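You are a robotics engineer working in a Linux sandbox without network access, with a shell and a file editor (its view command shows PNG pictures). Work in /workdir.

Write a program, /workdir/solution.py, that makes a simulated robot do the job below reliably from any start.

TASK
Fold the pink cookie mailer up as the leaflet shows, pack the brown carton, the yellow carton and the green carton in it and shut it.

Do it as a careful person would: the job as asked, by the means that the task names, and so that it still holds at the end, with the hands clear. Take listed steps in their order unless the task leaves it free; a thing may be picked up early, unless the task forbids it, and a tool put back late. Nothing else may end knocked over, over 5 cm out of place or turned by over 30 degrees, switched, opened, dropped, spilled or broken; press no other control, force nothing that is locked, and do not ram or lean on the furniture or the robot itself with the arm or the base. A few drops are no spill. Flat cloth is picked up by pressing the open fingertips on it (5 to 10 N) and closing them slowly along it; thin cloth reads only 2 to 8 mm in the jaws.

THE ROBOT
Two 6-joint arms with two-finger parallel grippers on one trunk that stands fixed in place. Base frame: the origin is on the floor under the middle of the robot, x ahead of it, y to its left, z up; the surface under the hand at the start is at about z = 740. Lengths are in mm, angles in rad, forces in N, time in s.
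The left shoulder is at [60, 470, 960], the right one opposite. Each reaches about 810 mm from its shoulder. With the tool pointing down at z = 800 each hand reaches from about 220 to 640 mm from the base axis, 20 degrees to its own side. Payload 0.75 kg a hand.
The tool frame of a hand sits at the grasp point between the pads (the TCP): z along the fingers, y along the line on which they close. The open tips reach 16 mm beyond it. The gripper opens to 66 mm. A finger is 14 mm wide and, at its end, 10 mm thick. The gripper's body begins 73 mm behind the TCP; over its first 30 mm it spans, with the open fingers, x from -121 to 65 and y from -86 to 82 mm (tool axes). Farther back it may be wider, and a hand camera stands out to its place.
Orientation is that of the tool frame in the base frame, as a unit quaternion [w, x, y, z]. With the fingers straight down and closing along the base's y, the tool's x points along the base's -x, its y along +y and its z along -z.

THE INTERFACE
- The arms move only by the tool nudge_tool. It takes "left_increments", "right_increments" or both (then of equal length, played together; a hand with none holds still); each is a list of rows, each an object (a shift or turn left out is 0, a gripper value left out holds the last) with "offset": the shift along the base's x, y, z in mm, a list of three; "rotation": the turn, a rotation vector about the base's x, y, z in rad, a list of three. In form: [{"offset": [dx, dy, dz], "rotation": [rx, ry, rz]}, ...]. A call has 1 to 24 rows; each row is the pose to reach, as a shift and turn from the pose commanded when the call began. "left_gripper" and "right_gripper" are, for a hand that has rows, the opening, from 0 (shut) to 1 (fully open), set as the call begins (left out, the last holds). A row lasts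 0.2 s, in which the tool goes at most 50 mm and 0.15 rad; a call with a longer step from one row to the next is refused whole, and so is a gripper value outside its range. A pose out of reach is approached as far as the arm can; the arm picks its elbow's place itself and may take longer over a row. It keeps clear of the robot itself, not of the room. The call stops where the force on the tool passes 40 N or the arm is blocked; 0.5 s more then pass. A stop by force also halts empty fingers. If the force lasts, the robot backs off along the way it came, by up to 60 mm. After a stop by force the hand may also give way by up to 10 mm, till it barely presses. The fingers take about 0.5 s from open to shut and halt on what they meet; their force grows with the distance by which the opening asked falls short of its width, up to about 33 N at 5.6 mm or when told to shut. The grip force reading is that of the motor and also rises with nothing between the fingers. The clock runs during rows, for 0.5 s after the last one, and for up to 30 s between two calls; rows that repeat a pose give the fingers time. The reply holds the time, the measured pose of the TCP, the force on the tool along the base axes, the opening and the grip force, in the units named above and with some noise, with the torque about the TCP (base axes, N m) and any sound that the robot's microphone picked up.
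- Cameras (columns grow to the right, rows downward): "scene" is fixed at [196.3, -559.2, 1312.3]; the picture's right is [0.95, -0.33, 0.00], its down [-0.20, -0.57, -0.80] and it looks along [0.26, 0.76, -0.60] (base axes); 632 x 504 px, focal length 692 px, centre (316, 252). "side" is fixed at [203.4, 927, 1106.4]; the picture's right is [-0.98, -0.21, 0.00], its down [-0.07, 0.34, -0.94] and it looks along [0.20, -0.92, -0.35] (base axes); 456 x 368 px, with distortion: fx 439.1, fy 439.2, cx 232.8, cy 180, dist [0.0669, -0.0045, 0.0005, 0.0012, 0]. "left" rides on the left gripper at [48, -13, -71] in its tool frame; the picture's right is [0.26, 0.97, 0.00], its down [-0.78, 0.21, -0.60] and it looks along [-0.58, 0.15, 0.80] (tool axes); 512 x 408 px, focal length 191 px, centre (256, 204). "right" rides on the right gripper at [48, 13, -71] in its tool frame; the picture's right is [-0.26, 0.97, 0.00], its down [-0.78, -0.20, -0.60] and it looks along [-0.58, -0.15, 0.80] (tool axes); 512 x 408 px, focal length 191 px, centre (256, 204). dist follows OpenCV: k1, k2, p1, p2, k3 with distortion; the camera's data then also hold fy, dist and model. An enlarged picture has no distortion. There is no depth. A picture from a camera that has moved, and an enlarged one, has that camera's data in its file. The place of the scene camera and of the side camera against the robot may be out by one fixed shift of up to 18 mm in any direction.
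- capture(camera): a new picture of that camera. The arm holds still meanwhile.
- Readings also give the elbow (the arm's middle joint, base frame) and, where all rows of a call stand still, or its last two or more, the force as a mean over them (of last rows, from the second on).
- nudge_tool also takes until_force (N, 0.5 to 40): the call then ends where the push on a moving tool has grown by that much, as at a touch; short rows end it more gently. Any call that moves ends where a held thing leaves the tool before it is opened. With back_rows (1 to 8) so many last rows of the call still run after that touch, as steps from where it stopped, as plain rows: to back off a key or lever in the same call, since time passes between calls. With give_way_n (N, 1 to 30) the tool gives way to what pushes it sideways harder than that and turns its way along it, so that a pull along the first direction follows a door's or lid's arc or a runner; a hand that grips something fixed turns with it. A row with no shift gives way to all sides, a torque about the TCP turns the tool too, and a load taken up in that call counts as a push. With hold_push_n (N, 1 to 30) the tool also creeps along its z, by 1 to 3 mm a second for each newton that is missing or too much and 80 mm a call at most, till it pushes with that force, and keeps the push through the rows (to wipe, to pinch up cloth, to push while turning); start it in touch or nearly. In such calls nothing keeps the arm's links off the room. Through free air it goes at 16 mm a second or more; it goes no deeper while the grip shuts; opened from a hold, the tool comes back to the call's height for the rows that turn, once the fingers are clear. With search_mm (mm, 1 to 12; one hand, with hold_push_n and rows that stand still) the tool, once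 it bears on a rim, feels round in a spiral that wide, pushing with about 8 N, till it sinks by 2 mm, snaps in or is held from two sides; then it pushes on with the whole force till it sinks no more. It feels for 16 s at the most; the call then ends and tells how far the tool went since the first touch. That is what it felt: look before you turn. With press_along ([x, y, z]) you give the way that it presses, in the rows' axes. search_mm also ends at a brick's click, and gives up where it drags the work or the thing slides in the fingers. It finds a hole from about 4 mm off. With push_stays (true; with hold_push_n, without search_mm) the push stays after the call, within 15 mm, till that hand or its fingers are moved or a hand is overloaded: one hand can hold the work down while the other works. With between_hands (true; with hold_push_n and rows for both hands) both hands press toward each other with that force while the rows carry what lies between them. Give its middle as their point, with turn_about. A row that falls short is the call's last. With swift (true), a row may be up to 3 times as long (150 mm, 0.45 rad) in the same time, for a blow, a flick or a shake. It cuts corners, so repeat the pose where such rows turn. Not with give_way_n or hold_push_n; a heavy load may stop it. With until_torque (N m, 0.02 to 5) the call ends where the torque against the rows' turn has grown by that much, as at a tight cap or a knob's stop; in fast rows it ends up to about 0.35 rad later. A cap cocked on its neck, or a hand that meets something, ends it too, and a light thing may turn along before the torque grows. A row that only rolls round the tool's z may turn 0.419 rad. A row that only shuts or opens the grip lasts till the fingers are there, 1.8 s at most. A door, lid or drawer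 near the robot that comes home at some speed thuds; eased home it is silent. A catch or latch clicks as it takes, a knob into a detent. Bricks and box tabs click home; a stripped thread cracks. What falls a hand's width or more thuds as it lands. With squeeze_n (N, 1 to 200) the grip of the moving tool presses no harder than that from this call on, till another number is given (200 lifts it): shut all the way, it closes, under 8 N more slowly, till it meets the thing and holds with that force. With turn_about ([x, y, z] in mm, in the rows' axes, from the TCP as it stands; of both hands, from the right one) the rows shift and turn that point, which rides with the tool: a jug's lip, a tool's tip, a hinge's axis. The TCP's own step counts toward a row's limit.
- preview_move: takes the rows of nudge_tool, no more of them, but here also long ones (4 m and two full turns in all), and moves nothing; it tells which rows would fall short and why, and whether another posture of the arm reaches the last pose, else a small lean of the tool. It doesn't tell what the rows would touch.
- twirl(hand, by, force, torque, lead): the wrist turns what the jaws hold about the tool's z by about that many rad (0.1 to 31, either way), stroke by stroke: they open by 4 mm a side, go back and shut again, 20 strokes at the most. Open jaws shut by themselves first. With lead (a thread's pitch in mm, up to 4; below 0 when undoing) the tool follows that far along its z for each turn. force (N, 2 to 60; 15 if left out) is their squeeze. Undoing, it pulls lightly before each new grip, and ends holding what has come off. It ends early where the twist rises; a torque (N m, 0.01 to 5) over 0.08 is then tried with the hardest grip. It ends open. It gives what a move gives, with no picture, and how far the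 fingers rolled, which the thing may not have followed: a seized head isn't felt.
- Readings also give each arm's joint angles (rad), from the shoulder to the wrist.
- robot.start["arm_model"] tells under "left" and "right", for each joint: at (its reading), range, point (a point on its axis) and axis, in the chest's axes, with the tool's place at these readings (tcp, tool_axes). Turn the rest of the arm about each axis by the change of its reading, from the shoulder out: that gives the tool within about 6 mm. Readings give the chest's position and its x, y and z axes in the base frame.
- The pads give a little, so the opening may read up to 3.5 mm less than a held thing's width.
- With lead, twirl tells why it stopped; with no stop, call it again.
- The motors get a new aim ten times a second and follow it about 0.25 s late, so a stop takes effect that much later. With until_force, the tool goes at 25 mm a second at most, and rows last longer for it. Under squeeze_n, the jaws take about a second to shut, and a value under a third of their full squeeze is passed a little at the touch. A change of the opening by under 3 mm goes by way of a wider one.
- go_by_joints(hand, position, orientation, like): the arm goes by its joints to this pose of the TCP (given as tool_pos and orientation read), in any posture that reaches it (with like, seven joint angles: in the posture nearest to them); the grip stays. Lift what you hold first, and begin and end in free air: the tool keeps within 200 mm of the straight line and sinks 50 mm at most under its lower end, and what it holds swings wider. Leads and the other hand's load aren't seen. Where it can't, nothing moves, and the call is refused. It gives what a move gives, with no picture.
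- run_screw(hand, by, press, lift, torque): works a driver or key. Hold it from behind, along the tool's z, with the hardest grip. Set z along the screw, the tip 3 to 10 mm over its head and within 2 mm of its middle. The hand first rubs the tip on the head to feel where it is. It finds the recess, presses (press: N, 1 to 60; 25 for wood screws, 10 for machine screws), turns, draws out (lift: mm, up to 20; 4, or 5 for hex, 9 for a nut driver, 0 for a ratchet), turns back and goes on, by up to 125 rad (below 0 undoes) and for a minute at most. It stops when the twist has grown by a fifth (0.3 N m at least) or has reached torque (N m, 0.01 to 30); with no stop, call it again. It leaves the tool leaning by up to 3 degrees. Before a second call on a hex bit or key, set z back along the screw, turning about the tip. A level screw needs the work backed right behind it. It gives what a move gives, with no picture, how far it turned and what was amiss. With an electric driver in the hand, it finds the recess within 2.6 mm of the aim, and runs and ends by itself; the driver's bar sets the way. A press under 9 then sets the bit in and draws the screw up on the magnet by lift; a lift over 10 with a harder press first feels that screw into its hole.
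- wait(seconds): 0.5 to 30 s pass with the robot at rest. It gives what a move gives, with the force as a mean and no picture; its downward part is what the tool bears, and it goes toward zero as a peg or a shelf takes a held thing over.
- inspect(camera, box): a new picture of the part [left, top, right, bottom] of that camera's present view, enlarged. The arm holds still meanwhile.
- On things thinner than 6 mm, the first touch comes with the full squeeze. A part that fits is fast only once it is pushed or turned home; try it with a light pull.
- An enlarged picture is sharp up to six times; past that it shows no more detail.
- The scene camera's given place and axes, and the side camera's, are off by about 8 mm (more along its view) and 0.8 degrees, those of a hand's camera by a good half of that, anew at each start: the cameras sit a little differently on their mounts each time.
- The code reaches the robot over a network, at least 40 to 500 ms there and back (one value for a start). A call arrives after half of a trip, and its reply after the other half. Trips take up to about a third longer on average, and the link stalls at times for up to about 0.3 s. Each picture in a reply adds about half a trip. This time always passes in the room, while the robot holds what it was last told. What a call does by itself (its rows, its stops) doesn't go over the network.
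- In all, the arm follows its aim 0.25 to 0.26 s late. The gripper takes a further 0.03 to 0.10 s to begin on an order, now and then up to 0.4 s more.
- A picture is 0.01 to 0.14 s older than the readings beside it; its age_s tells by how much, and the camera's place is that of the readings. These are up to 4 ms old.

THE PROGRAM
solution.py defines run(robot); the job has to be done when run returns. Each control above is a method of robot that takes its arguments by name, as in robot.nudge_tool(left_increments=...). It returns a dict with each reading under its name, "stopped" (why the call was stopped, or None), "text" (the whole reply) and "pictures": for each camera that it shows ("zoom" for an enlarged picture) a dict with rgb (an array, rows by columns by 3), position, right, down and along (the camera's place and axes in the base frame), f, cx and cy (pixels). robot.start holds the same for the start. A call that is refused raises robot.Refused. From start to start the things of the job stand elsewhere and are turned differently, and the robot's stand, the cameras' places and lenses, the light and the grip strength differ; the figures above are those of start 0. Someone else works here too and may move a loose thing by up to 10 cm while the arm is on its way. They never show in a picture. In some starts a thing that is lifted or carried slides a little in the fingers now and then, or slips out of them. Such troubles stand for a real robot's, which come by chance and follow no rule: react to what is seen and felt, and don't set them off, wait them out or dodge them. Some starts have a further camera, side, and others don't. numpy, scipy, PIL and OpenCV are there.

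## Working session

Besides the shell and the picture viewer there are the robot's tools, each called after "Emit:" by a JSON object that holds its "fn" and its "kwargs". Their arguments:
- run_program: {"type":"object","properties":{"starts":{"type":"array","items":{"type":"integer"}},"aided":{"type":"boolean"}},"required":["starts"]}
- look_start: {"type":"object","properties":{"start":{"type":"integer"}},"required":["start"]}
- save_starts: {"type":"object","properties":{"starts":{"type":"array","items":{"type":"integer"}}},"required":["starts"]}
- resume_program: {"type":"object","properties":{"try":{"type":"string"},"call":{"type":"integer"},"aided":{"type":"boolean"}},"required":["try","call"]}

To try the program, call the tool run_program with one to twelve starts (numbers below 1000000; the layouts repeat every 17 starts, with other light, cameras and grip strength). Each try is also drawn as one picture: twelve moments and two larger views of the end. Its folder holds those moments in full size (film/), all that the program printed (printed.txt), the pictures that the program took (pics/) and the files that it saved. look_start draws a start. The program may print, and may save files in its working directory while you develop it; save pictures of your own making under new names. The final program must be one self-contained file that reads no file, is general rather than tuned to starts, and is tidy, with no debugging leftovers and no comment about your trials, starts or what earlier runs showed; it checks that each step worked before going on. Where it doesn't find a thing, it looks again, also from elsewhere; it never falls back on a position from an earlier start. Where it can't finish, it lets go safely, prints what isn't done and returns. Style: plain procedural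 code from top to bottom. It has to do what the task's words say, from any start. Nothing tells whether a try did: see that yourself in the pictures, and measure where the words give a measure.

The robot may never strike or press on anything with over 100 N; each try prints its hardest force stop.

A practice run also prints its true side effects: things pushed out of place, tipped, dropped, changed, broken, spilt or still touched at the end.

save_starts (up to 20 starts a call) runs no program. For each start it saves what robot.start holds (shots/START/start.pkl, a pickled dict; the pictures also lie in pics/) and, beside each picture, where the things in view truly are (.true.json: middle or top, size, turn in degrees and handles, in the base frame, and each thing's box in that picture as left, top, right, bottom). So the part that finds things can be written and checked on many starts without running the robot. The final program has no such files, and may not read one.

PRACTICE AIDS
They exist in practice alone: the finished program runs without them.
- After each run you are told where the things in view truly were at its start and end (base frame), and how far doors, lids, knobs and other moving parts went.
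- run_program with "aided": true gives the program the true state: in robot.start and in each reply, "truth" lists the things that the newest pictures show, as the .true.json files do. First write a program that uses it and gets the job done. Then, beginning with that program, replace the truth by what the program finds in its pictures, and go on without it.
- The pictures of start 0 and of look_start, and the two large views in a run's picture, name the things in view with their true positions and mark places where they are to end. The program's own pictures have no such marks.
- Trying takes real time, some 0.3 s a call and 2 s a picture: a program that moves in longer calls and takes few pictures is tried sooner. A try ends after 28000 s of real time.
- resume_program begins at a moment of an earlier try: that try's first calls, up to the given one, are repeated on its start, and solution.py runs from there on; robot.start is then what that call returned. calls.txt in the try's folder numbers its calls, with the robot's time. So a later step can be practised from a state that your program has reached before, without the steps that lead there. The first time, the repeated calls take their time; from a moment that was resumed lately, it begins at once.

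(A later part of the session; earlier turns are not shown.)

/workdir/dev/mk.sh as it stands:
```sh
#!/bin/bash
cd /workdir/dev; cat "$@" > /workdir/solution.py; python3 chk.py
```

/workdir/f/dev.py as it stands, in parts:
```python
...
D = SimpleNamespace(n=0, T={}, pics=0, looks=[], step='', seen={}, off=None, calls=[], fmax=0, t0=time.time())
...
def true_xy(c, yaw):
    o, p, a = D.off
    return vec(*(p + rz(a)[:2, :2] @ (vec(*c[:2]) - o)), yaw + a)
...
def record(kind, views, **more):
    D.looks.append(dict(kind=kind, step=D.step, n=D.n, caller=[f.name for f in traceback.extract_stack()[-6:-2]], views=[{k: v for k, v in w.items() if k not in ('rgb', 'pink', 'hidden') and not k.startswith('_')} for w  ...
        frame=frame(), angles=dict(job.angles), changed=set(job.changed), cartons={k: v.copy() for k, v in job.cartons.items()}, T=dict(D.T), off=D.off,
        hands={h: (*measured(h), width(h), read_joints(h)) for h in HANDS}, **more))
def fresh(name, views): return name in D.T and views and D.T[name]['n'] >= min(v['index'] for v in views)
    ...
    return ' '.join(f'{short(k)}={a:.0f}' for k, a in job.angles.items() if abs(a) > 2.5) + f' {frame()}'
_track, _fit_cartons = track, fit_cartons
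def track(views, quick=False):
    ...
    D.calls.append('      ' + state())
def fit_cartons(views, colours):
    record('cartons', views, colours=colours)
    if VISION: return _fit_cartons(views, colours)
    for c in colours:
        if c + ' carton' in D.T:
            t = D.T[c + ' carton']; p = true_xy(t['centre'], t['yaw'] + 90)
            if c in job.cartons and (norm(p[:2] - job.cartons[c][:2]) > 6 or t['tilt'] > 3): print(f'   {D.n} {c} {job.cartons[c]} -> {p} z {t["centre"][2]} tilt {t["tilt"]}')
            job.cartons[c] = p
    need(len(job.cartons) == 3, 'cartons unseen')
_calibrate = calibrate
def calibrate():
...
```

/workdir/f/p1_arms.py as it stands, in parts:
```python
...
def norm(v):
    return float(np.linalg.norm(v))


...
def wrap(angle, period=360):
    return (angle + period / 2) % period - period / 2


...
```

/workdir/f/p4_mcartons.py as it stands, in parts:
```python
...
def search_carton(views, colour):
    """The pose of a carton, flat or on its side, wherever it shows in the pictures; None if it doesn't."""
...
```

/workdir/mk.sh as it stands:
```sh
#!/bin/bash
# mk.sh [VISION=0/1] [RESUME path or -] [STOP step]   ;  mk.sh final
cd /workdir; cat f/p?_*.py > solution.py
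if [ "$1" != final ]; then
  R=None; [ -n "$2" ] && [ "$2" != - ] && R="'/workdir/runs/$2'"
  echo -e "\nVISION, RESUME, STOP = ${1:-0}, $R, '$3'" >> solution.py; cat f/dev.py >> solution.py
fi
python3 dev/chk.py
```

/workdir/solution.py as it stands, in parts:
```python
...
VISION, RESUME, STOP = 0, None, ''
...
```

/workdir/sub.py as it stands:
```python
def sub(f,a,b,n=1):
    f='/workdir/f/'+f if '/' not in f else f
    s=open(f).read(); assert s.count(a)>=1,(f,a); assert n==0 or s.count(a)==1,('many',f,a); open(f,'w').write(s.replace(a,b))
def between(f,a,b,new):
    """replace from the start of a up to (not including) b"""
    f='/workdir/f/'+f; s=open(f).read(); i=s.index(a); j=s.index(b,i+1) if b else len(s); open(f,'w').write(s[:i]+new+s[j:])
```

```bash
cd /workdir; cat f/p5_fold.py
```

```text
# ---------------------------------------------------------------- holding and shifting the mailer

HOME = vec(375, 20, 0)
SCOOPING_PLACE = vec(319, 135, 25)
REARING_WAY = (vec(300, 90, 9), vec(292, 28, -14))
WAY_HOME = vec(340, 25, -7)
CLOSING_PLACE = vec(385, 0, -8)


def distance_from(pose):
    """About how far the floor's corners lie from where a pose (x, y, yaw) would have them."""
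    return norm(frame()[:2] - pose[:2]) + 2 * abs(wrap(job.yaw - pose[2]))


def holds_card(hand):
    return 1.2 < width(hand) < 4.5


def press_down(hand, u, v, axes, force):
    """Holds flat card down with the shut fingertips."""
    touch = spot((u, v, CARD + 0.6), axes, tip_corner(axes, -UP))
    swing({hand: shifted(touch, z=45)}, {hand: 0})
    confirm(hand)
    move(hand, shifted(touch, z=8), 7, free=True)
    move(hand, [touch, pressing(touch, force)], 3)


def lift_off(hand, height=80):
    touch = shifted(arms[hand].aim)
    move(hand, [touch, shifted(touch, z=10)], 4)
    move(hand, shifted(touch, v=SIDE[hand] * height / 2, z=height), free=True)


def move_held(hand, waypoints, step, share=0.8):
    """One hand follows waypoints while the other holds the card down and takes up a share of its push."""
    path = through(hand, waypoints, step)
    place, axes, press = arms[OTHER[hand]].aim
    play({hand: path, OTHER[hand]: [(place, axes, press * UP - share * push * vec(1, 1, 0)) for _, _, push in path]})


def seat(hand):
    """Sets the floor on the table by the pinched front wall and notes where the wall is held."""
    move(hand, pressing(arms[hand].aim, 6))
    job.grasp = where(hand)[1:] - (0, CARD / 2)


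def carry(hand, goal, grasp):
    """Shifts the mailer to a pose; grasp() gives the waypoint of the hand that holds it."""
    start, waypoints = frame(), []
    for k in (0.25, 0.5, 0.75, 1):
        set_frame(*(start + k * (goal - start)))
        waypoints.append(grasp())
    move(hand, waypoints, 12)


def unpinch(hand):
    move(hand, shifted(arms[hand].aim), grip=50)
    move(hand, shifted(arms[hand].aim, back=60), free=True)
    move(hand, shifted(arms[hand].aim, v=SIDE[hand] * 70, z=50), free=True)


def pinch_front(hand, v=55, lean=20, height=28):
    """Takes hold of the upright front wall and brings the mailer home by it; returns the grasp."""
    axes = tool_axes(hand, 0, lean, 90)

    def astride():
        return spot((-53, SIDE[hand] * v, height), axes)

    def grasp():
        return spot((-51.4, job.grasp[0], job.grasp[1] + CARD / 2), axes)

    swing({hand: shifted(astride(), back=60)}, {hand: 50})
    confirm(hand)
    move(hand, astride(), 12, free=True)
    settle(hand)
    move(hand, pressing(astride(), 2), grip=0)
    need(holds_card(hand), "the front wall isn't in the fingers")
    seat(hand)
    carry(hand, HOME, grasp)
    look([OTHER[hand]])
    job.grasp[0] = where(hand)[1]
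    return grasp


def slide_blank():
    """Both hands press on the flat blank and slide it to where its front edge can be scooped up."""
    start, press = frame(), 13
    shift = SCOOPING_PLACE - start
    shift[2] = wrap(shift[2])
    shift *= min(1, 65 / max(abs(shift[2]), 1))

    def on_way(point, k):
        x, y, yaw = start + k * shift
        return vec(x, y, TABLE) + rz(yaw) @ point

    def awkwardness(hand, point, axes):
        cost = -0.1 * abs(point[1])
        for k in (0, 0.5, 1):
            place = on_way(point, k) - axes @ tip_corner(axes, -UP)
            q, bulk = posture(hand, place, axes), hand_points(hand, 0) @ axes.T + place
            cost += 500 if q is None else 300 * max(0, q[1] - 1.05)
            cost += 3 * max(0, 280 - place[0]) + 0.3 * max(0, place[0] - 450)
            cost += 8 * max(0, 12 - gap_to_blocks(bulk, STAND).min()) + 8 * max(0, bulk[:, 0].max() - 570)
        return cost

    points, axes = {}, {}
    for hand in HANDS:
        s = SIDE[hand] * np.sign(cos(start[2] + shift[2] / 2))
        choice = [(vec(u, s * v, CARD + 0.6), tool_axes(hand, *leaning))
                  for leaning in ((0, 18, 0), (15, 18, 0), (0, 22, 90))
                  for u, v in ((25, 180), (25, 125), (78, 112), (160, 105), (80, 60), (150, 60))]
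        points[hand], axes[hand] = min(choice, key=lambda way: awkwardness(hand, *way))

    def both(*stages):
        """Each stage: share of the way, height, press, and pull along the way."""
        waypoints = {hand: [] for hand in HANDS}
        for hand, point in points.items():
            way = on_way(point, 1) - on_way(point, 0)
            for k, height, down, pull in stages:
                place = on_way(point, k) + height * UP - axes[hand] @ tip_corner(axes[hand], -UP)
                waypoints[hand].append((place, axes[hand], pull * way / max(norm(way), 10) - down * UP))
        return waypoints

    swing({hand: path[0] for hand, path in both((0, 70, 0, 0)).items()}, {hand: 0 for hand in HANDS})
    confirm("left")
    move_both(both((0, 8, 0, 0)), 12, free=True)
    move_both(both((0, 0, 0, 0), (0, 0, press, 0)), 3)
    move_both(both(*[(k, 0, press, 0.4 * press) for k in np.linspace(0, 1, 6)]), 9)
    move_both(both((1, 0, press, 0), (1, 0, 0, 0), (1, 10, 0, 0)), 5)
    set_frame(*(start + shift))
    move_both(both((1, 90, 0, 0)), 30, free=True)


# ---------------------------------------------------------------- front wall and back wall

def scoop_front():
    """One pad of the open right hand catches the front wall's edge and lifts it by friction."""
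    hand, start = "right", job.angles["front"]
    axes = rz(8) @ tool_axes(hand, -4, 33, -90)
    corner = vec(tip_corner(axes, -UP)[0], -OPEN / 2 * np.sign(axes[0, 1]), 14)
    edge, under = -51.4 - 57.4 * cos(start), np.clip(57.4 * sin(start), 0, 14)
    height = max(57.4 * sin(start) - under, 0)

    def pad(u, z, push=0, lift=0):
        return spot((u, np.interp(u, (-90, -55), (-46, -58)), z), axes, corner, vec(push, 0, lift))

    swing({hand: pad(-120, 70)}, {hand: OPEN})
    move(hand, pad(edge - 7, height + 7), 7, free=True)
    move(hand, pad(edge - 6, height + 3), 2, free=True)
    settle(hand)
    if start < 4:
        move(hand, [pad(edge - 6, 1), pad(edge - 6, 1, 0, -5)], 2)
        move_held(hand, [pad(edge, 1, 3, -6), pad(edge + 1, 1, 8, -8), pad(edge + 1, 1, 8, -20)], 4)
    else:
        move_held(hand, [pad(edge - 3, height + 2), pad(edge + 1, height + 2, 7, -2)], 4)
    under = max(under - 2, 0)
    move_held(hand, [pad(-51.4 - 56.4 * cos(a), 57.4 * sin(a) - under, np.interp(a, (0, 30, 65), (8, 6.5, 4)),
                         np.interp(a, (0, 20, 65), (1, 2, -2))) for a in np.linspace(start, 65, 14)], 6)
    move_held(hand, [pad(-66, 46 - under / 2, 4, -3), pad(-55, 38, 5, -2), pad(-42, 35, 6, -3)], 6)
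    move_held(hand, [pad(-60, 38), pad(-100, 38), pad(-108, 40), pad(-108, 100)], 12)
    expect({"front": 57})


def rearing(angle, pitch, push=0, turn=0):
    """The right hand on the front wall, with the floor reared up about the back crease."""
    floor, wall = ry(angle), ry(pitch)
    target = vec(51.4, 0, CARD / 2) + floor @ vec(-102.8, 0, 0) + wall @ vec(0, *job.grasp)
    return spot(target, wall @ tool_axes("right", 0, 22, -90), force=floor @ vec(push, 0, turn))


def front_is_started():
    return job.angles["front"] > 33


def raise_front_and_back():
    """Raises the front wall, then creases the back wall by rearing the floor up over it."""
    hand, other = "right", "left"
    flat = job.angles["back"] < 20
    if flat:
        press_down(other, 20, -13, tool_axes(other, 20, 35, 90), 16)
    else:
        press_down(other, 0, 125, tool_axes(other, 0, 12, -160), 16)
    look([hand])
    for _ in range(3):
        if front_is_started() or flat and distance_from(SCOOPING_PLACE) > 40:
            break
        scoop_front()
        look([hand])
    if not front_is_started():
        return lift_off(other)

    job.grasp = vec(-62, 27)
    goal = rearing(0, 0)
    swing({hand: shifted(goal, u=-25, z=60)}, {hand: OPEN})
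    move(hand, shifted(goal, u=-25, z=-5), 12, free=True)
    move_held(hand, [shifted(goal, u=-10, z=-5), shifted(goal, u=10), shifted(goal, u=28)], 8)
    move(hand, pressing(goal, 2), 9, grip=0)
    need(holds_card(hand), "the front wall isn't in the fingers")
    lift_off(other)
    swing({other: parked(other)})
    seat(hand)

    for pose in REARING_WAY:
        carry(hand, pose, lambda: rearing(0, np.interp(job.origin[1], (90, 140), (19, 0))))
    expect({"front": 109})
    look([other])
    job.grasp[0] = where(hand)[1] if abs(where(hand)[1] - job.grasp[0]) > 3 else job.grasp[0]
    need(holds_card(hand), "the front wall has slipped from the fingers")

    def reared(angle, push, turn=0):
        return rearing(angle, np.interp(angle, (0, 90, 135), (19, 15, 38)), push, turn)

    upright = [reared(a, np.interp(a, (0, 70, 90), (2, 3, 12)), min(3.5, a / 12)) for a in range(6, 91, 6)]
    if flat:
        press_down(other, 96, 72, tool_axes(other, 14, 25, 0), 18)
        move_held(hand, upright, 8, share=0)
        lift_off(other, 20)
        move(other, spot((130, 220, 120), tool_axes(other, 0, 15, 0)), free=True)
    else:
        move(hand, upright, 8)
    move(hand, [reared(a, np.interp(a, (90, 132), (12, 7)), 4.5) for a in range(96, 133, 6)], 8)
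    dwell(4)
    move(hand, [reared(a, np.interp(a, (60, 90, 110, 132), (0, 6, 8, 7))) for a in np.linspace(132, 50, 12)], 12)
    carry(hand, WAY_HOME, lambda: rearing(45, 10))
    move(hand, [rearing(a, a / 5) for a in (35, 20, 10, 0)], 12)
    carry(hand, HOME, lambda: rearing(0, 0))
    unpinch(hand)
    expect({"front": 45, "back": 74})


def crease_front():
    """Bends the front wall far over, so that it springs back to upright."""
    hand, other, top = "right", "left", 158
    if job.angles["front"] > 62 and distance_from(HOME) > 30:
        pinch_front(hand)
        unpinch(hand)
    press_down(other, 0, 125, tool_axes(other, 0, 12, -160), 18)

    def pad(angle, radius, push):
        target = (-51.4 - radius * cos(angle) - 8 * sin(angle) ** 2, -30, 1.3 + radius * sin(angle) - 2 * cos(angle))
        axes = tool_axes(hand, np.interp(angle, (70, top), (0, -8)), 10, -165)
        return spot(target, axes, force=max(push, 0) * vec(sin(angle), 0, cos(angle)))

    before = spot((-113, -30, 22), tool_axes(hand, 0, 10, -165))
    swing({hand: shifted(before, z=63)}, {hand: 0})
    move(hand, before, 12, free=True)
    move_held(hand, [pad(a, np.interp(a, (40, 70, 110, top), (45, 36, 42, 46)), (a - 60) / 13)
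                     for a in np.linspace(35, top, 16)], 8)
    dwell(10)
    move_held(hand, [pad(a, 48, (a - 85) / 9.3) for a in np.linspace(top, 70, 6)], 12)
    move(hand, shifted(arms[hand].aim, z=60), free=True)
    lift_off(other, 70)
    expect({"front": 88})


# ---------------------------------------------------------------- ears and side walls

def fold_ear(hand, wall):
    """The shut fingers sweep an ear far in, so that it springs back to square."""
    s, k = SIDE[hand], 1 if wall == "back" else -1
    sweep = []
    for angle in np.linspace(-35, 145, 13):
        if wall == "back":
            tilt = job.angles["back"] + np.interp(angle, (0, 40, 90, 145), (0, 6, 0, -12))
            height = np.interp(angle, (0, 50), (30, 17))
            axes = tool_axes(hand, np.interp(angle, (0, 60), (10, -5)), 50, -70)
        else:
            tilt, height, axes = 88, 20, tool_axes(hand, 0, 20, -165)
        up, inward, outward = vec(k * cos(tilt), 0, sin(tilt)), vec(-k * sin(tilt), 0, cos(tilt)), vec(0, s, 0)
        along = outward * cos(angle) + inward * sin(angle)
        onward = inward * cos(angle) - outward * sin(angle)
        target = vec(k * 51.4, s * 90, 1.3) + up * height + along * np.interp(angle, (25, 60), (35, 31)) - 11 * onward
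        sweep.append(spot(target, axes, force=onward * np.clip(angle / 50, 0, 3)))
    swing({hand: shifted(sweep[0], v=s * 60, z=70)}, {hand: 0})
    move(hand, [shifted(sweep[0], v=s * 25, z=20), sweep[0]], 15, free=True)
    move(hand, sweep, 9)
    dwell(4)
    back = [shifted(waypoint) for waypoint in sweep[-2:5:-2]]
    move(hand, back + [shifted(sweep[6], v=s * 45, z=25), shifted(sweep[6], v=s * 70, z=70)], 14)
    expect({f"{hand} {wall} ear": 84})


def ear_is_in(hand, wall):
    return job.angles[f"{hand} {wall} ear"] > 60


def fold_ears(hand):
    pinch_front(OTHER[hand])
    for wall in ("back", "front"):
        if not ear_is_in(hand, wall):
            fold_ear(hand, wall)
    unpinch(OTHER[hand])


def at_side(hand, v, z, lean=0, back=-12, u=0, press=0):
    """The fingers beside or astride a side wall, v from the middle."""
    axes = tool_axes(hand, back, lean, 2 * lean - 180)
    return spot((u, SIDE[hand] * v, z), axes, force=-press * UP)


def tipped(waypoint, angle, v):
    """A waypoint turned about a line on the table that runs along u."""
    turn, pivot = job.axes @ rx(angle) @ job.axes.T, to_base((0, v, 0))
    return pivot + turn @ (waypoint[0] - pivot), turn @ waypoint[1], ZERO


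def roll_side(hand, grasp, first):
    """Gets under the side panel while the other hand tips the mailer, raises it and rolls it over."""
    s, other = SIDE[hand], OTHER[hand]
    pivot, tip, back = (213, 10, 0) if first else (93, 15, -12)

    def finger(v, z, lean=0):
        pitch = back * (1 - lean / 45)
        return at_side(hand, v, z, lean, pitch, 2 + pitch * 0.7 * min(z, 60) / 60)

    def raising(angle, radius, lean):
        return finger(93 + radius * cos(angle), 1 + radius * sin(angle), lean)

    tipping = [tipped(grasp(), s * angle, -s * pivot) for angle in np.linspace(0, tip, 9)]
    swing({hand: finger(265, 90, 45)}, {hand: 0})
    move(other, tipping[::4], 10)
    move(hand, [finger(240, 48, 45), finger(192, 30, 45)], 15, free=True)
    play({hand: line(arms[hand].aim, raising(22, 90, 45), count=8), other: tipping[-2::-1]})
    move(hand, [raising(40, 88, 45), raising(55, 88, 45), raising(70, 88, 30), raising(85, 88, 12),
                raising(95, 86, 0)], 8)
    move(hand, line(finger(86, 87), finger(112, 87), count=3), 50, grip=52)
    move(hand, [finger(95, 86), finger(82, 76), finger(74, 60), finger(74, 18)], 8)
    expect({f"{hand} outer": 90, f"{hand} top": 97, f"{hand} inner": 45,
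            f"{hand} front ear": 90, f"{hand} back ear": 90})


def at_corner(hand, wall, press=0):
    """The fingers astride the back wall's ear and the back wall, at the side that is still open."""
    tilt = ry(90 - wall)
    return spot(vec(51.4, 0, CARD / 2) + tilt @ vec(-23, SIDE[hand] * 80, 22), tilt @ tool_axes(hand, 0, 55, -90),
                force=-press * UP)


def right_back_wall(hand):
    """Pulls the back wall upright by its free ear, which takes the other ear out of the inner wall's way."""
    wall = job.angles["back"]
    corner = at_corner(hand, wall)
    swing({hand: shifted(corner, v=SIDE[hand] * 40, z=20, back=70)}, {hand: OPEN})
    move(hand, [shifted(corner, back=70), shifted(corner, back=25)], 15, free=True)
    settle(hand)
    move(hand, corner, 8, free=True)
    set_grip(hand, 0, squeeze_n=20)
    move(hand, [at_corner(hand, angle, 2) for angle in np.linspace(wall, 92, 6)], 6)
    move(hand, at_corner(hand, 93, 6), 4)


def click_side(hand):
    """Squeezes the inner wall against the outer one and presses its tab down into the slot."""
    for opening, v, z in ((36, 80, 20), (22, 85, 23), (0, 89, 26)):
        move(hand, at_side(hand, v, z), 3, grip=opening)
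    squeezed = width(hand)
    move(hand, at_side(hand, 89, 26, press=17), 3)
    for squeeze in (15, 12, 9):
        if "click" in set_grip(hand, 0, squeeze_n=squeeze)["text"]:
            break
    move(hand, at_side(hand, 89, 24), grip=40, squeeze_n=200)
    move(hand, at_side(hand, 89, 100, u=-10), free=True)
    return 5 < squeezed < 11


def press_side(hand):
    """Presses on the wall's top, which drives the tab all the way home."""
    top = at_side(hand, 88, 62, u=-3)
    move(hand, shifted(top, z=18), grip=0, free=True)
    move(hand, [shifted(top, z=4), top, pressing(top, 12)], 4)
    move(hand, pressing(top, 22), 4)
    move(hand, [shifted(top, z=1), shifted(top, z=40)], 10)
    move(hand, shifted(top, v=SIDE[hand] * 90, z=80), free=True)


def side_is_shut(hand):
    return job.angles[hand + " outer"] > 80 and job.angles[hand + " top"] + job.angles[hand + " inner"] > 160


def shut_side(hand):
    other = OTHER[hand]
    first = not side_is_shut(other)
    grasp = pinch_front(other) if first else pinch_front(other, 40, 27, 35)
    roll_side(hand, grasp, first)
    if first:
        move(hand, at_side(hand, 78, 18), 4, grip=40)
        unpinch(other)
        look([other])
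        right_back_wall(other)
    squeezed = click_side(hand)
    if first:
        move(other, at_corner(other, 88), grip=OPEN, squeeze_n=200)
        clear = shifted(at_corner(other, 86), back=70)
        move(other, [clear, shifted(clear, v=SIDE[other] * 50, z=20)], 14, free=True)
    expect({f"{hand} top": 92, f"{hand} inner": 87, "back": 86, "front": 90})
    if squeezed:
        press_side(hand)
    if not first:
        unpinch(other)
```

```bash
cd /workdir; cat f/p6_pack.py f/p7_shut.py f/p8_run.py; cat dev/mock2.py dev/data.py dev/ev_c.py
```

```text
# ---------------------------------------------------------------- the cartons

SLOTS = (45.5, -45.5, 0)
PACKING_PITCH = -18
GRASP_HEIGHT = 15
GRASP_OPENING = 56
HAND_LANE = vec((345, -100), (545, -100), (545, -205), (345, -205))


def work_area():
    """For each cell of the table's grid, its distance from where the mailer and the low hands will pass."""
    grid = table_grid(5)
    free = np.ones(grid.shape[:2], np.uint8)
    outlines = [HAND_LANE]
    stops = [frame(), SCOOPING_PLACE, *REARING_WAY, WAY_HOME, HOME]
    for leg, (start, end) in enumerate(zip(stops, stops[1:])):
        for x, y, yaw in np.linspace(start, start + np.r_[end[:2] - start[:2], wrap(end[2] - start[2])], 12):
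            outlines += [np.array(panel[3]) @ rz(yaw)[:2, :2].T + (x, y) for name, panel in PANELS.items()
                         if leg < 3 or name.split()[-1] in ("floor", "outer", "top", "inner")]
    for outline in outlines:
        cv2.fillPoly(free, [np.round((outline - grid[0, 0, :2]) / 5).astype(np.int32)], 0)
    return 5 * cv2.distanceTransform(free, cv2.DIST_L2, 5)


def gap_to(area, pose):
    columns, rows = np.round((carton_points(pose)[:, :2] - table_grid(5)[0, 0, :2]) / 5).astype(int).T
    return area[rows, columns].min()


def in_the_way():
    area = work_area()
    return sorted((c for c in COLOURS if gap_to(area, job.cartons[c]) < 14), key=lambda c: job.cartons[c][1])


def obstacles_for(colour):
    return np.vstack([mailer_points()] + [carton_points(job.cartons[c]) for c in COLOURS if c != colour])


def over_carton(pose, turn, pitch, lean=0):
    axes = rz(pose[2] + turn) @ rx(lean) @ tool_axes("right", pitch, 0, -180)
    return vec(*pose[:2], TABLE + GRASP_HEIGHT) - axes @ TIP, axes, ZERO


def best_grasp(pose, obstacles, pitches, leans=(0,)):
    """The (turn, pitch, lean) that suits best to take a carton at a pose; None if none does."""
    found = []
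    for turn, pitch, lean in itertools.product((0, 180), pitches, leans):
        grasp = over_carton(pose, turn, pitch, lean)
        postures = [posture("right", *w[:2]) for w in (grasp, shifted(grasp, z=70), shifted(grasp, z=25, back=110))]
        if all(q is not None and q[1] < 1.16 and q[4] > 0.3 and abs(q[5]) < 2.9 for q in postures):
            gap = min(room("right", shifted(grasp, back=back), GRASP_OPENING, obstacles) for back in (0, 25, 110))
            strain = max(0, 0.6 - min(q[4] for q in postures)) + max(0, max(q[2] for q in postures) - 2.6)
            if gap > 3:
                found.append((abs(lean) + abs(pitch) / 4 + 40 * strain - min(gap, 20), (turn, pitch, lean)))
    return min(found)[1] if found else None


def take_carton(colour, way):
    """Picks a carton up in one of the ways that best_grasp tells."""
    hand, grasp = "right", over_carton(job.cartons[colour], *way)
    swing({hand: shifted(grasp, z=25, back=110), "left": parked("left")}, {hand: OPEN})
    move(hand, shifted(grasp, back=110), free=True)
    grasp = over_carton(look_at_carton(colour), *way)
    move(hand, shifted(grasp, back=25), 20, grip=GRASP_OPENING, free=True)
    settle(hand)
    move(hand, grasp, 8)
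    need(norm(measured(hand)[0] - grasp[0]) < 7, f"a finger has met the {colour} carton")
    set_grip(hand, 0, squeeze_n=15)
    set_grip(hand, 0)
    need(23 < width(hand) < 44, f"the {colour} carton isn't in the fingers")
    job.carrying = True
    move(hand, shifted(grasp, z=70), 20)


def release_carton(opening):
    need(width("right") > 23, "the carton has slipped from the fingers")
    job.carrying = False
    set_grip("right", opening, squeeze_n=200)


def free_spot(colour, pitch):
    """A pose out of the way at which a carton can be set down and later be taken for packing."""
    obstacles, now, area = obstacles_for(colour), job.cartons[colour], work_area()
    others = np.vstack([carton_points(job.cartons[c]) for c in COLOURS if c != colour])[:, :2]
    spots = [vec(x, y, 0) for x in range(290, 575, 10) for y in range(-250, -150, 10)]
    for pose in sorted(spots, key=lambda pose: norm(pose[:2] - now[:2]) / 4 + pose[1]):
        beside = (np.abs(others - pose[:2]) - (CARTON[:2] / 2 + (14, 34))).max(1).min()
        if beside > 0 and gap_to(area, pose) > 19 and best_grasp(pose, obstacles, [PACKING_PITCH]):
            way = best_grasp(pose, obstacles, [pitch])
            if way:
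                return over_carton(pose, *way), pose
    return None


def set_aside(*colours):
    """Moves the first of these cartons for which there is a grasp and a free spot."""
    for colour in colours:
        way = best_grasp(job.cartons[colour], obstacles_for(colour), (0, -18, 18, -30, 30), (0, -8, 8, -15, 15))
        found = way and free_spot(colour, way[1])
        if found:
            break
    need(found, "there is no way to set a carton aside")
    take_carton(colour, way)
    down, job.cartons[colour] = found
    swing({"right": shifted(down, z=70)})
    move("right", shifted(down, z=12), 15, free=True)
    move("right", shifted(down, z=1), 5)
    release_carton(GRASP_OPENING)
    move("right", [shifted(down, back=45), shifted(down, back=45, z=90)], 25, free=True)


def pack(colour, slot):
    hand = "right"
    way = best_grasp(job.cartons[colour], obstacles_for(colour), [PACKING_PITCH])
    if not way:
        return set_aside(colour)

    def over_slot(z, v=slot):
        return spot((4, v, z), tool_axes(hand, PACKING_PITCH, 0, -180))

    q = posture(hand, *over_slot(28)[:2])
    if q is None or q[1] > 1.18:
        hold_side("left", CLOSING_PLACE)
        return free_side("left")
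    take_carton(colour, way)
    place, axes, _ = arms[hand].aim
    move(hand, (vec(place[0], min(place[1], job.origin[1] - 280), TABLE + 100), axes, ZERO), 25)
    swing({hand: over_slot(105, -280)})
    move(hand, over_slot(100), 25)
    look(["left"])
    move(hand, over_slot(84), 10, free=True)
    settle(hand)
    move(hand, over_slot(28 if slot else 32), 8)
    release_carton(46)
    job.cartons[colour] = vec(*to_base((4, slot, 0))[:2], job.yaw)
    move(hand, over_slot(70), 10)
    move(hand, [over_slot(115), over_slot(150, -200)], 25, free=True)


# ---------------------------------------------------------------- tuck flap, wings and lid

def hold_side(hand, place):
    """Grips a finished side wall and brings the mailer to a place by it."""
    def grasp():
        return spot((-24, SIDE[hand] * 89.7, 38), tool_axes(hand, -8, 0, -180))

    swing({hand: shifted(grasp(), u=-10, v=SIDE[hand] * 70, z=20, back=70)}, {hand: 36})
    move(hand, shifted(grasp(), back=70), free=True)
    confirm(hand)
    move(hand, shifted(grasp(), back=30), 15, free=True)
    settle(hand)
    move(hand, grasp(), 8, free=True)
    move(hand, pressing(grasp(), 8), grip=0)
    need(5 < width(hand) < 12, "the side wall isn't in the fingers")
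    if distance_from(place) > 8:
        carry(hand, place, grasp)
        move(hand, pressing(grasp(), 8))
    look([OTHER[hand]])


def free_side(hand):
    move(hand, shifted(arms[hand].aim), grip=34)
    move(hand, shifted(arms[hand].aim, back=80), 15, free=True)
    move(hand, shifted(arms[hand].aim, v=SIDE[hand] * 70, z=40), free=True)


def lid_frame(back, lid):
    """The middle of the lid's crease, and axes with x out of the lid's outer face and z along the lid."""
    return vec(51.4 + 58 * cos(back), 0, CARD / 2 + 58 * sin(back)), ry(90 - back - lid)


def fold_tuck(hand):
    """Pinches the tuck flap from the side and bends it so that it rests at a good half of square."""
    back, lid, start, top = job.angles["back"], job.angles["lid"], job.angles["tuck"], 100

    def pinch(angle):
        crease, axes = lid_frame(back - (angle - start) / 25, lid - (angle - start) / 12)
        flap = axes @ ry(-angle)
        target = crease + axes @ vec(0, 0, 99.4) + flap @ vec(0, SIDE[hand] * 56, 31)
        return spot(target, flap @ tool_axes(hand, 0, 80, 90))

    swing({hand: shifted(pinch(start), v=SIDE[hand] * 70)}, {hand: 50})
    move(hand, pinch(start), 12, free=True)
    settle(hand)
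    set_grip(hand, 0)
    need(holds_card(hand), "the tuck flap isn't in the fingers")
    move(hand, [pinch(angle) for angle in np.linspace(start, top, 9)], 10)
    move(hand, [pinch(angle) for angle in np.linspace(top, 0.56 * top, 5)], 12)
    set_grip(hand, 30)
    move(hand, shifted(arms[hand].aim, v=SIDE[hand] * 70), 14, free=True)
    expect({"tuck": 54})


def fold_wing(hand):
    """Sweeps a wing round with one finger and pinches it nearly flat against the lid."""
    crease, lid = lid_frame(job.angles["back"], job.angles["lid"])
    axes, gap = lid @ tool_axes(hand, 0, 62, 90), 9

    def pad(ahead, v, opening=OPEN):
        point = vec(0, -np.sign(axes[0, 1]) * opening / 2, 14)
        return spot(crease + lid @ vec(-ahead, SIDE[hand] * v, 42), axes, point)

    pinched = pad(gap, 54, gap + 1.5)
    swing({hand: shifted(pad(-10, 185), z=90)}, {hand: OPEN})
    move(hand, [pad(-22, 160), pad(-22, 114)], 18, free=True)
    move(hand, [pad(10, 112), pad(25, 103), pad(33, 90), pad(32, 74), pad(23, 56)], 7)
    move(hand, line(pad(23, 56), pinched, count=3), 50, grip=gap + 1.5)
    move(hand, line(pinched, pad(33, 60), count=3), 50, grip=OPEN)
    move(hand, [pad(33, 90), pad(30, 170)], 12)
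    expect({hand + " wing": 94})


def tuck_is_folded():
    return job.angles["tuck"] > 42


def wing_is_folded(hand):
    return job.angles[hand + " wing"] > 86


def fold_flaps(hand):
    hold_side(OTHER[hand], HOME if hand == "left" else CLOSING_PLACE)
    if not tuck_is_folded():
        fold_tuck(hand)
        look([hand])
    if not wing_is_folded(hand):
        fold_wing(hand)
    free_side(OTHER[hand])


def lid_slope():
    """The lid's angle over the open top: 0 when shut."""
    return 180 - job.angles["back"] - job.angles["lid"]


def on_lid(slope, back, along):
    """A point of the lid's middle line, and the lid's outward normal."""
    crease = vec(51.4 + 58 * cos(back), 0, 59.3)
    return crease + along * vec(-cos(slope), 0, sin(slope)), vec(sin(slope), 0, cos(slope))


def before_front(hand, gap=0):
    return spot((-63 - gap, SIDE[hand] * 12, 34), rz(SIDE[hand] * 18) @ tool_axes(hand, 0, 62, -90))


def lower_lid():
    """Creases the lid till it stands half open by itself; the left hand keeps the box from sliding."""
    hand, other, low = "right", "left", 33
    start, back = lid_slope(), job.angles["back"]
    axes = rz(22) @ tool_axes(hand, 0, 54, -90)

    def finger(slope, gap=0):
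        point, normal = on_lid(slope, np.interp(slope, (60, max(start, 61)), (90, back)), 78)
        push = 0 if gap else np.interp(slope, (30, 95), (2, 0))
        return spot(point + normal * (CARD / 2 + gap), axes, tip_corner(axes, vec(-1, 0, -1)), -normal * push)

    swing({other: shifted(before_front(other, 8), v=110, z=70), hand: shifted(finger(start, 14), v=-120, z=40)},
          {hand: 0, other: 0})
    move(other, before_front(other, 8), free=True)
    confirm(hand)
    move(other, before_front(other), 8, free=True)
    move(hand, finger(start, 14), 25, free=True)
    move(hand, [finger(slope) for slope in np.linspace(start, low, 9)], 7)
    move(hand, [finger(45), finger(60), finger(80, 14), shifted(finger(80, 14), v=-120, z=40)], 14)
    move(other, [before_front(other, 8), shifted(before_front(other, 8), v=110, z=70)], free=True)
    expect({"lid": 26, "back": 87})


def tuck_is_in():
    return lid_slope() < 35 and job.angles["tuck"] > 75


def lead_tuck_in():
    """One finger on the tuck flap bends it and draws the lid down till the flap is behind the front wall."""
    hand, other, lever = "left", "right", 33
    start, bend, back = lid_slope(), job.angles["tuck"], job.angles["back"]
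    axes, rear_axes = rz(22) @ tool_axes(hand, 0, 63, -90), rz(26) @ tool_axes(other, 0, 53, -90)
    rear_corner = tip_corner(rear_axes, vec(-1, 0, -1))

    def finger(slope, tuck, gap=0):
        crease, _ = on_lid(slope, np.interp(tuck, (bend, bend + 35), (back, 88)), 99.4)
        along, normal = vec(-cos(tuck - slope), 0, -sin(tuck - slope)), vec(-sin(tuck - slope), 0, cos(tuck - slope))
        push = np.clip(tuck - bend, 0, 0.42 * tuck) * 4.4 / lever
        return spot(crease + along * lever + normal * (CARD / 2 + gap), axes, tip_corner(axes, vec(1, 0, -1)),
                    -normal * push)

    def behind(gap):
        return spot((54.5 + gap, -18, 22), rear_axes, rear_corner)

    swing({other: shifted(behind(25), u=-20, v=-140, z=100), hand: shifted(finger(start, bend, 18), v=90, z=40)},
          {hand: 0, other: 0})
    move_both({other: [shifted(behind(25), z=60), behind(25)], hand: finger(start, bend, 18)}, 25, free=True)
    confirm(hand)
    move(other, behind(0), 8, free=True)
    stop = behind(0)
    settle(hand)
    move(hand, finger(start, bend), 6)
    for slope, tuck in (((start + 41) / 2, bend + 2), (41, bend + 5), (39, max(72, bend + 8)), (38, 88), (37, 101),
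                        (29, 101), (22, 100)):
        brace = job.axes @ vec(-max(0, tuck - 60) / 8, 0, 0)
        play({hand: line(arms[hand].aim, finger(slope, tuck), 6), other: [(*stop[:2], brace)]})
        given = where(other, rear_corner)[0] - 54.5
        if tuck > 70 and given > 0:
            set_frame(*to_base((given, 0, 0))[:2], job.yaw)
    last = arms[hand].aim
    play({hand: line(last, shifted(last, u=-17), count=6), other: line(arms[other].aim, stop, count=6)})
    move(hand, shifted(last, u=-25, z=17), 6)
    move_both({other: [behind(12), shifted(behind(12), v=-120, z=70)], hand: shifted(last, u=-20, v=60, z=90)}, 25)
    expect({"lid": 70, "tuck": 90, "back": 88})


def lid_is_shut():
    return lid_slope() < 6 and job.angles["tuck"] > 75


def press_lid():
    hand = "left"
    axes = rz(22) @ tool_axes(hand, 0, 63, -90)

    def finger(z, press=0):
        return spot((-24, 0, z), axes, tip_corner(axes, vec(1, 0, -1)), -press * UP)

    above = 75 + 76 * math.tan(math.radians(np.clip(lid_slope(), 0, 40)))
    swing({hand: shifted(finger(above + 30), v=60)}, {hand: 0})
    move(hand, finger(above), free=True)
    confirm(hand)
    move(hand, [finger(75, 3), finger(60, 4)], 5)
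    move(hand, finger(58, 9), 5)
    move(hand, [finger(68), finger(100)], 5)
    move(hand, shifted(finger(140), v=90), free=True)
    expect({"lid": 91, "tuck": 88, "back": 89})


# ---------------------------------------------------------------- the job

TRIES = 5


def let_go():
    """Stops pressing, opens the fingers a little, and draws both hands back and up."""
    job.carrying = False
    for hand in HANDS:
        try:
            move(hand, shifted(arms[hand].aim), grip=min(OPEN, width(hand) + 22), squeeze_n=200)
            if arms[hand].aim[0][2] < TABLE + 230:
                move(hand, shifted(arms[hand].aim, back=50), 12)
                move(hand, shifted(arms[hand].aim, v=SIDE[hand] * 60, z=TABLE + 250 - arms[hand].aim[0][2]), 20)
        except Trouble as trouble:
            print(f"the {hand} hand couldn't draw back: {trouble}")


def next_step():
    """The step that is needed next, with its arguments; None once the job is done."""
    if tuck_is_in():
        return None if lid_is_shut() else (press_lid,)
    if all(side_is_shut(hand) for hand in HANDS):
        for colour, slot in zip(COLOURS, SLOTS):
            if colour not in job.packed:
                return pack, colour, slot
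        for hand in HANDS:
            if not (tuck_is_folded() and wing_is_folded(hand)):
                return fold_flaps, hand
        return (lead_tuck_in,) if lid_slope() < 76 else (lower_lid,)
    if job.angles["back"] < 20 and in_the_way():
        return set_aside, *in_the_way()
    if job.angles["back"] < 20 and distance_from(SCOOPING_PLACE) > (45 if front_is_started() else 25):
        return (slide_blank,)
    if job.angles["back"] < 55:
        return (raise_front_and_back,)
    if job.angles["front"] < 74:
        return (crease_front,)
    for hand in HANDS:
        if not (side_is_shut(hand) or ear_is_in(hand, "back") and ear_is_in(hand, "front")):
            return fold_ears, hand
    return shut_side, "right" if side_is_shut("left") else "left"


def attempt(step, *arguments):
    """Takes a step, and looks at what it has done."""
    try:
        step(*arguments)
    except Trouble as trouble:
        print(f"{step.__name__}: {trouble}")
        let_go()
    if step is not set_aside:
        look()
    if step in (set_aside, slide_blank, pack) or step is shut_side and all(map(side_is_shut, HANDS)):
        find_cartons()


def run(robot):
    set_up(robot)
    job.carrying, job.cartons = False, {}
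    job.angles, job.changed = {name: 0.0 for name in PANELS if name != "floor"}, set()
    tries = collections.Counter()
    try:
        calibrate()
        find_cartons()
        for step in iter(next_step, None):
            tries[step] += 1
            need(tries[step] <= TRIES, f"{step[0].__name__} didn't work in {TRIES} tries")
            attempt(*step)
        print("The mailer is folded, packed and shut.")
        swing({hand: parked(hand) for hand in HANDS})
    except Trouble as trouble:
        print("The job isn't done:", trouble)
        let_go()
"""Runs the final-style program on an ideal kinematic robot: only for vetting paths."""
import sys,pickle,glob,json,numpy as np,os,math,cv2,traceback
from scipy.spatial.transform import Rotation as Rot
src=''.join(open(f).read() for f in sorted(glob.glob('/workdir/f/p?_*.py')))
ns={}; exec(compile(src,'solution.py','exec'),ns); globals().update({k:v for k,v in ns.items() if not k.startswith('__')})
np.set_printoptions(precision=1,suppress=True,linewidth=200)
MAIN=__name__=='__main__'
start=int(sys.argv[1]) if MAIN else 12; STOP=sys.argv[2] if len(sys.argv)>2 and MAIN else ''; T={}
for f in glob.glob(f'/workdir/shots/{start}/pics/*.true.json'):
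    for t in json.load(open(f))['things']: T[t['name']]=t
def caller():
    n=[f'{f.name}:{f.lineno}' for f in traceback.extract_stack() if f.filename=='solution.py' and f.name not in ('send','play','move','move_both','set_grip','swing','move_held','attempt','run')]
    return '<'.join(n[::-1][:2])
class R:
    Refused=KeyError
    def __init__(s): s.start=pickle.load(open(f'/workdir/shots/{start}/start.pkl','rb')); s.t=0; s.n=0; s.pics=0
    def reply(s):
        r=dict(s.start); r['text']=''; r['t']=s.t; s.n+=1; r['stopped']=None
        for h in HANDS:
            q=joints_for(h,*arms[h].aim[:2],arms[h].q); p,M=chain(h,q)[:2]; x,y,z,w=Rot.from_matrix(M).as_quat()
            r[h+'_tool_pos']=p; r[h+'_orientation']=[w,x,y,z]; r[h+'_joint angles']=np.insert(q,2,0); r[h+'_grip_width']=arms[h].opening or (40 if job.carrying else 8.5)
        return r
    def nudge_tool(s,**k): s.t+=.9+.2*len(k.get('left_increments') or k['right_increments']); return s.reply()
    def inspect(s,**k): s.t+=.4; s.pics+=1; return s.reply()
    capture=go_by_joints=wait=inspect
NAMES=['tip']*2+['finger']*8+['rail','plate','cam','d405','mount','body','wrist']
_HP={}
def hp(h,w):
    k=(h,round(w))
    if k not in _HP:
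        X=[block_edges(*b) for b in hand_blocks(h,w)]; _HP[k]=(np.vstack(X),np.concatenate([[n]*len(x) for n,x in zip(NAMES,X)]))
    return _HP[k]
_PP={}
for n_,p_ in PANELS.items():
    poly_=np.array(p_[3],np.float32); lo_,hi_=poly_.min(0),poly_.max(0)
    pts_=[(u,v) for u in np.arange(lo_[0]+3,hi_[0],8) for v in np.arange(lo_[1]+3,hi_[1],8) if cv2.pointPolygonTest(poly_,(float(u),float(v)),False)>0]
    pts_+=[tuple(x) for a,b in zip(poly_,np.roll(poly_,-1,0)) for x in np.linspace(a,b,max(2,int(norm(a-b)/5)))]
    _PP[n_]=np.c_[np.array(pts_),np.full(len(pts_),1.2)]
H=np.full(table_grid(5).shape[:2],999.); G0=table_grid(5)[0,0,:2]
def clearance(pose,w,only,free):
    out={}; F=panel_frames(job.angles); W={h:hp(h,w[h])[0]@pose[h][1].T+pose[h][0] for h in pose}
    for h in only:
        X,N=hp(h,w[h]); p,A=pose[h]; B=hand_blocks(h,w[h]); o=OTHER[h]; m=N!='tip'
        if h=='right' and PH[0]:
            c=np.round((W[h][:,:2]-G0)/5).astype(int); np.minimum.at(H,(c[:,1],c[:,0]),W[h][:,2]-740)
        i=W[h][m][:,2].argmin()
        if N[m][i]!='finger' or W[h][m][i,2]<741: out[h[0]+':'+N[m][i]+'-table']=W[h][m][i,2]-742.5
        d=gap_to_blocks(W[h],STAND)[:,0]; out[h[0]+':'+N[d.argmin()]+'-stand']=d.min()
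        d=(556+(W[h][:,2]-740)*.25-W[h][:,0])+(W[h][:,1]<-10)*99; out[h[0]+':'+N[d.argmin()]+'-leaflet']=d.min()
        for a,b in ((h,o),(o,h)):
            d=gap_to_blocks((W[a]-pose[b][0])@pose[b][1],hand_blocks(b,w[b])); i,j=np.unravel_index(d.argmin(),d.shape); nm={a:hp(a,w[a])[1][i],b:NAMES[j]}
            k='l:%s-r:%s'%(nm['left'],nm['right']); out[k]=min(out.get(k,99),d.min())
        for n,X in _PP.items():
            d=gap_to_blocks((to_base(X@F[n][0].T+F[n][1])-p)@A,B).min(0)-1.2
            for j in np.where(d<12)[0]:
                if j<10 and not free: continue
                if j<10 and abs(F[n][0][2,2])>.999 and F[n][1][2]<1: continue
                k=h[0]+':'+NAMES[j]+'-'+n.replace('left ','L').replace('right ','R').replace(' ',''); out[k]=min(out.get(k,99),d[j])
        for c,cp in job.cartons.items():
            d=gap_to_blocks((carton_points(cp)-p)@A,B).min(0); j=d.argmin()
            if not job.carrying and 'take_carton' not in caller(): out[h[0]+':'+NAMES[j]+'-'+c]=d[j]
    return out
PH=[False]; _play=ns['play']
def play(paths,grips=None,free=False,again=True,**o):
    n=max(len(v) for v in paths.values()); worst={}; w={h:(grips or {}).get(h,arms[h].opening) for h in HANDS}
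    if job.carrying: w['right']=40
    sw='swing' in [f.name for f in traceback.extract_stack()[-3:]]
    for i in sorted(set(np.linspace(0,n-1,min(n,12)).round().astype(int))):
        pose={h:(paths[h][min(i,len(paths[h])-1)][:2] if h in paths else arms[h].aim[:2]) for h in HANDS}
        for k,d in clearance(pose,w,paths,free).items():
            if d<(15 if '-r:' in k else 10 if sw or 'stand' in k or 'leaflet' in k else 6 if 'table' in k else 2) and d<worst.get(k,(99,))[0]: worst[k]=(d,i)
    if worst: print('  ','SW' if sw else 'fr' if free else '  ',caller(),' '.join('%s %.0f@%d/%d'%(k,d,i,n) for k,(d,i) in sorted(worst.items(),key=lambda x:x[1])[:4]))
    for h,v in paths.items():
        q=arms[h].q; rg=arms[h].limits
        for i,x in enumerate(v):
            q2=joints_for(h,x[0],x[1],q)
            if norm(true_pose(h,q2)[0]-x[0])>.5 or (q2<rg[:,0]+.05).any() or (q2>rg[:,1]-.09).any() or q2[2]<.2 or np.abs(q2-q).max()>.35 or q2[4]<.3: print('   REACH',caller(),h,i,n,np.round(q2,2).tolist()); break
            q=q2
    return _play(paths,grips,free,again,**o)
ns['play']=play
def cal():
    m=T['pink cookie mailer']; set_frame(*m['centre'][:2],wrap(m['yaw']+90)); job.trusted=['left','right','scene','side']
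    job.cartons={c:vec(*T[c+' carton']['centre'][:2],T[c+' carton']['yaw']+90) for c in COLOURS}
    for h in HANDS: ns['swing']({h:ns['viewpoint'](h),OTHER[h]:parked(OTHER[h])})
ns['calibrate']=cal; ns['track']=ns['fit_cartons']=lambda *a,**k:None
_need=ns['need']; ns['need']=lambda ok,why:None if 'fingers' in why else _need(ok,why)
_attempt=ns['attempt']
def attempt(step,*b):
    print('%.0f %s %s'%(r.t,step.__name__,b),{c:p.round().tolist() for c,p in job.cartons.items()} if step.__name__ in ('slide_blank',) else '')
    if STOP and step.__name__==STOP: raise SystemExit
    _attempt(step,*b)
ns['attempt']=attempt
r=R()
if MAIN:
    try: ns['run'](r)
    except SystemExit: pass
    print('mock time %.0f s, calls %d, pics %d'%(r.t,r.n,r.pics)); np.save('/tmp/H.npy',H)
import sys,pickle,glob,os,numpy as np,cv2,time
src=''.join(open(f).read() for f in sorted(glob.glob('/workdir/f/p?_*.py'))); exec(compile(src,'solution.py','exec'))
np.set_printoptions(precision=1,suppress=True,linewidth=200)
def load(run):
    d=pickle.load(open(f'/workdir/runs/{run}/looks.pkl','rb')); files=[f for f in sorted(glob.glob(f'/workdir/runs/{run}/pics/*.png'),key=lambda f:int(os.path.basename(f).split('_')[0])) if not os.path.basename(f).startswith('000')]
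    for L in d['looks']:
        for v in L['views']: v['file']=files[v['index']-1]
    return d
def views_of(L): return [dict(v,rgb=cv2.imread(v['file'])[...,::-1].copy()) for v in L['views']]
def sheet(out,ims,cols,w=400):
    h=int(w*0.8); ims=[cv2.resize(i,(w,h),interpolation=cv2.INTER_AREA) for i in ims]; ims+=[ims[0]*0]*(-len(ims)%cols)
    cv2.imwrite(out,np.vstack([np.hstack(ims[i:i+cols]) for i in range(0,len(ims),cols)])[...,::-1])
def true_xy(L,c,yaw):
    o,p,a=L['off']; return vec(*(p+rz(a)[:2,:2]@(vec(*c[:2])-o)),yaw+a)
import sys; sys.path.insert(0,'/workdir/dev')
from data import *
import data
for run in sys.argv[1:]:
    d=load(run); last=None
    for L in d['looks']:
        if L['kind']!='cartons': continue
        V=[v for v in views_of(L) if v['name']=='right']; out=''; t=time.time()
        for c in L['colours']:
            log=[]; f=data.fit_carton
            def g(*a): r=f(*a); log.append(round(float(r[0]),2)); return r
            data.fit_carton=g; p=search_carton(V,c); data.fit_carton=f
            T=L['T'][c+' carton']; tp=true_xy(L,T['centre'],T['yaw']+90)
            out+=f" | {c[0]} {None if p is None else vec(*(p-tp)[:2],wrap(p[2]-tp[2],180))} {log}"+('T' if T['tilt']>5 else '')
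        print(run[-2:],L['n'],'%.1fs'%(time.time()-t),out)
```

```bash
cd /workdir; python3 - <<'E'
from sub import *
sub('dev.py',"_track, _fit_cartons = track, fit_cartons","_track, _search_carton = track, search_carton")
between('dev.py',"def fit_cartons(views, colours):","_calibrate = calibrate",'''def search_carton(views, c):
    record('cartons', views, colours=[c])
    p = _search_carton(views, c)
    if fresh(c + ' carton', views) and D.off:
        t = D.T[c + ' carton']; q = true_xy(t['centre'], t['yaw'] + 90)
        bad = p is None or norm(p[:2] - q[:2]) > 12 or abs(wrap(p[2] - q[2], 180)) > 10
        if bad or t['tilt'] > 3: print(f'   {D.n} {c} seen {p} true {q} z {t["centre"][2]} tilt {t["tilt"]}')
        if bad and not VISION: return q
    return p
''')
E
cat sub.py; grep -n "def search_carton" -A3 f/dev.py | head; grep -n "_calibrate = calibrate" f/dev.py
sed -i "s/ns\['track'\]=ns\['fit_cartons'\]=lambda \*a,\*\*k:None/ns['track']=lambda *a,**k:None; ns['search_carton']=lambda v,c: job.cartons[c].copy()/" dev/mock2.py; ./mk.sh 0; ls runs | tail -8; ls runs/102_start8
```

```text
def sub(f,a,b,n=1):
    f='/workdir/f/'+f if '/' not in f else f
    s=open(f).read(); assert s.count(a)>=1,(f,a); assert n==0 or s.count(a)==1,('many',f,a); open(f,'w').write(s.replace(a,b))
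def between(f,a,b,new):
    """replace from the start of a up to (not including) b"""
    f='/workdir/f/'+f; s=open(f).read(); i=s.index(a); j=s.index(b,i+1) if b else len(s); open(f,'w').write(s[:i]+new+s[j:])
63:def search_carton(views, c):
64-    record('cartons', views, colours=[c])
65-    p = _search_carton(views, c)
66-    if fresh(c + ' carton', views) and D.off:
72:_calibrate = calibrate
098_start12
099_start12
100_start12
101_start12
102_start0
102_start12
102_start8
102_start9
calls.txt
film
film.png
looks.pkl
pics
printed.txt
solution.py
state_101.pkl
state_123.pkl
state_142.pkl
state_159.pkl
state_179.pkl
state_54.pkl
state_78.pkl
trace.txt
```

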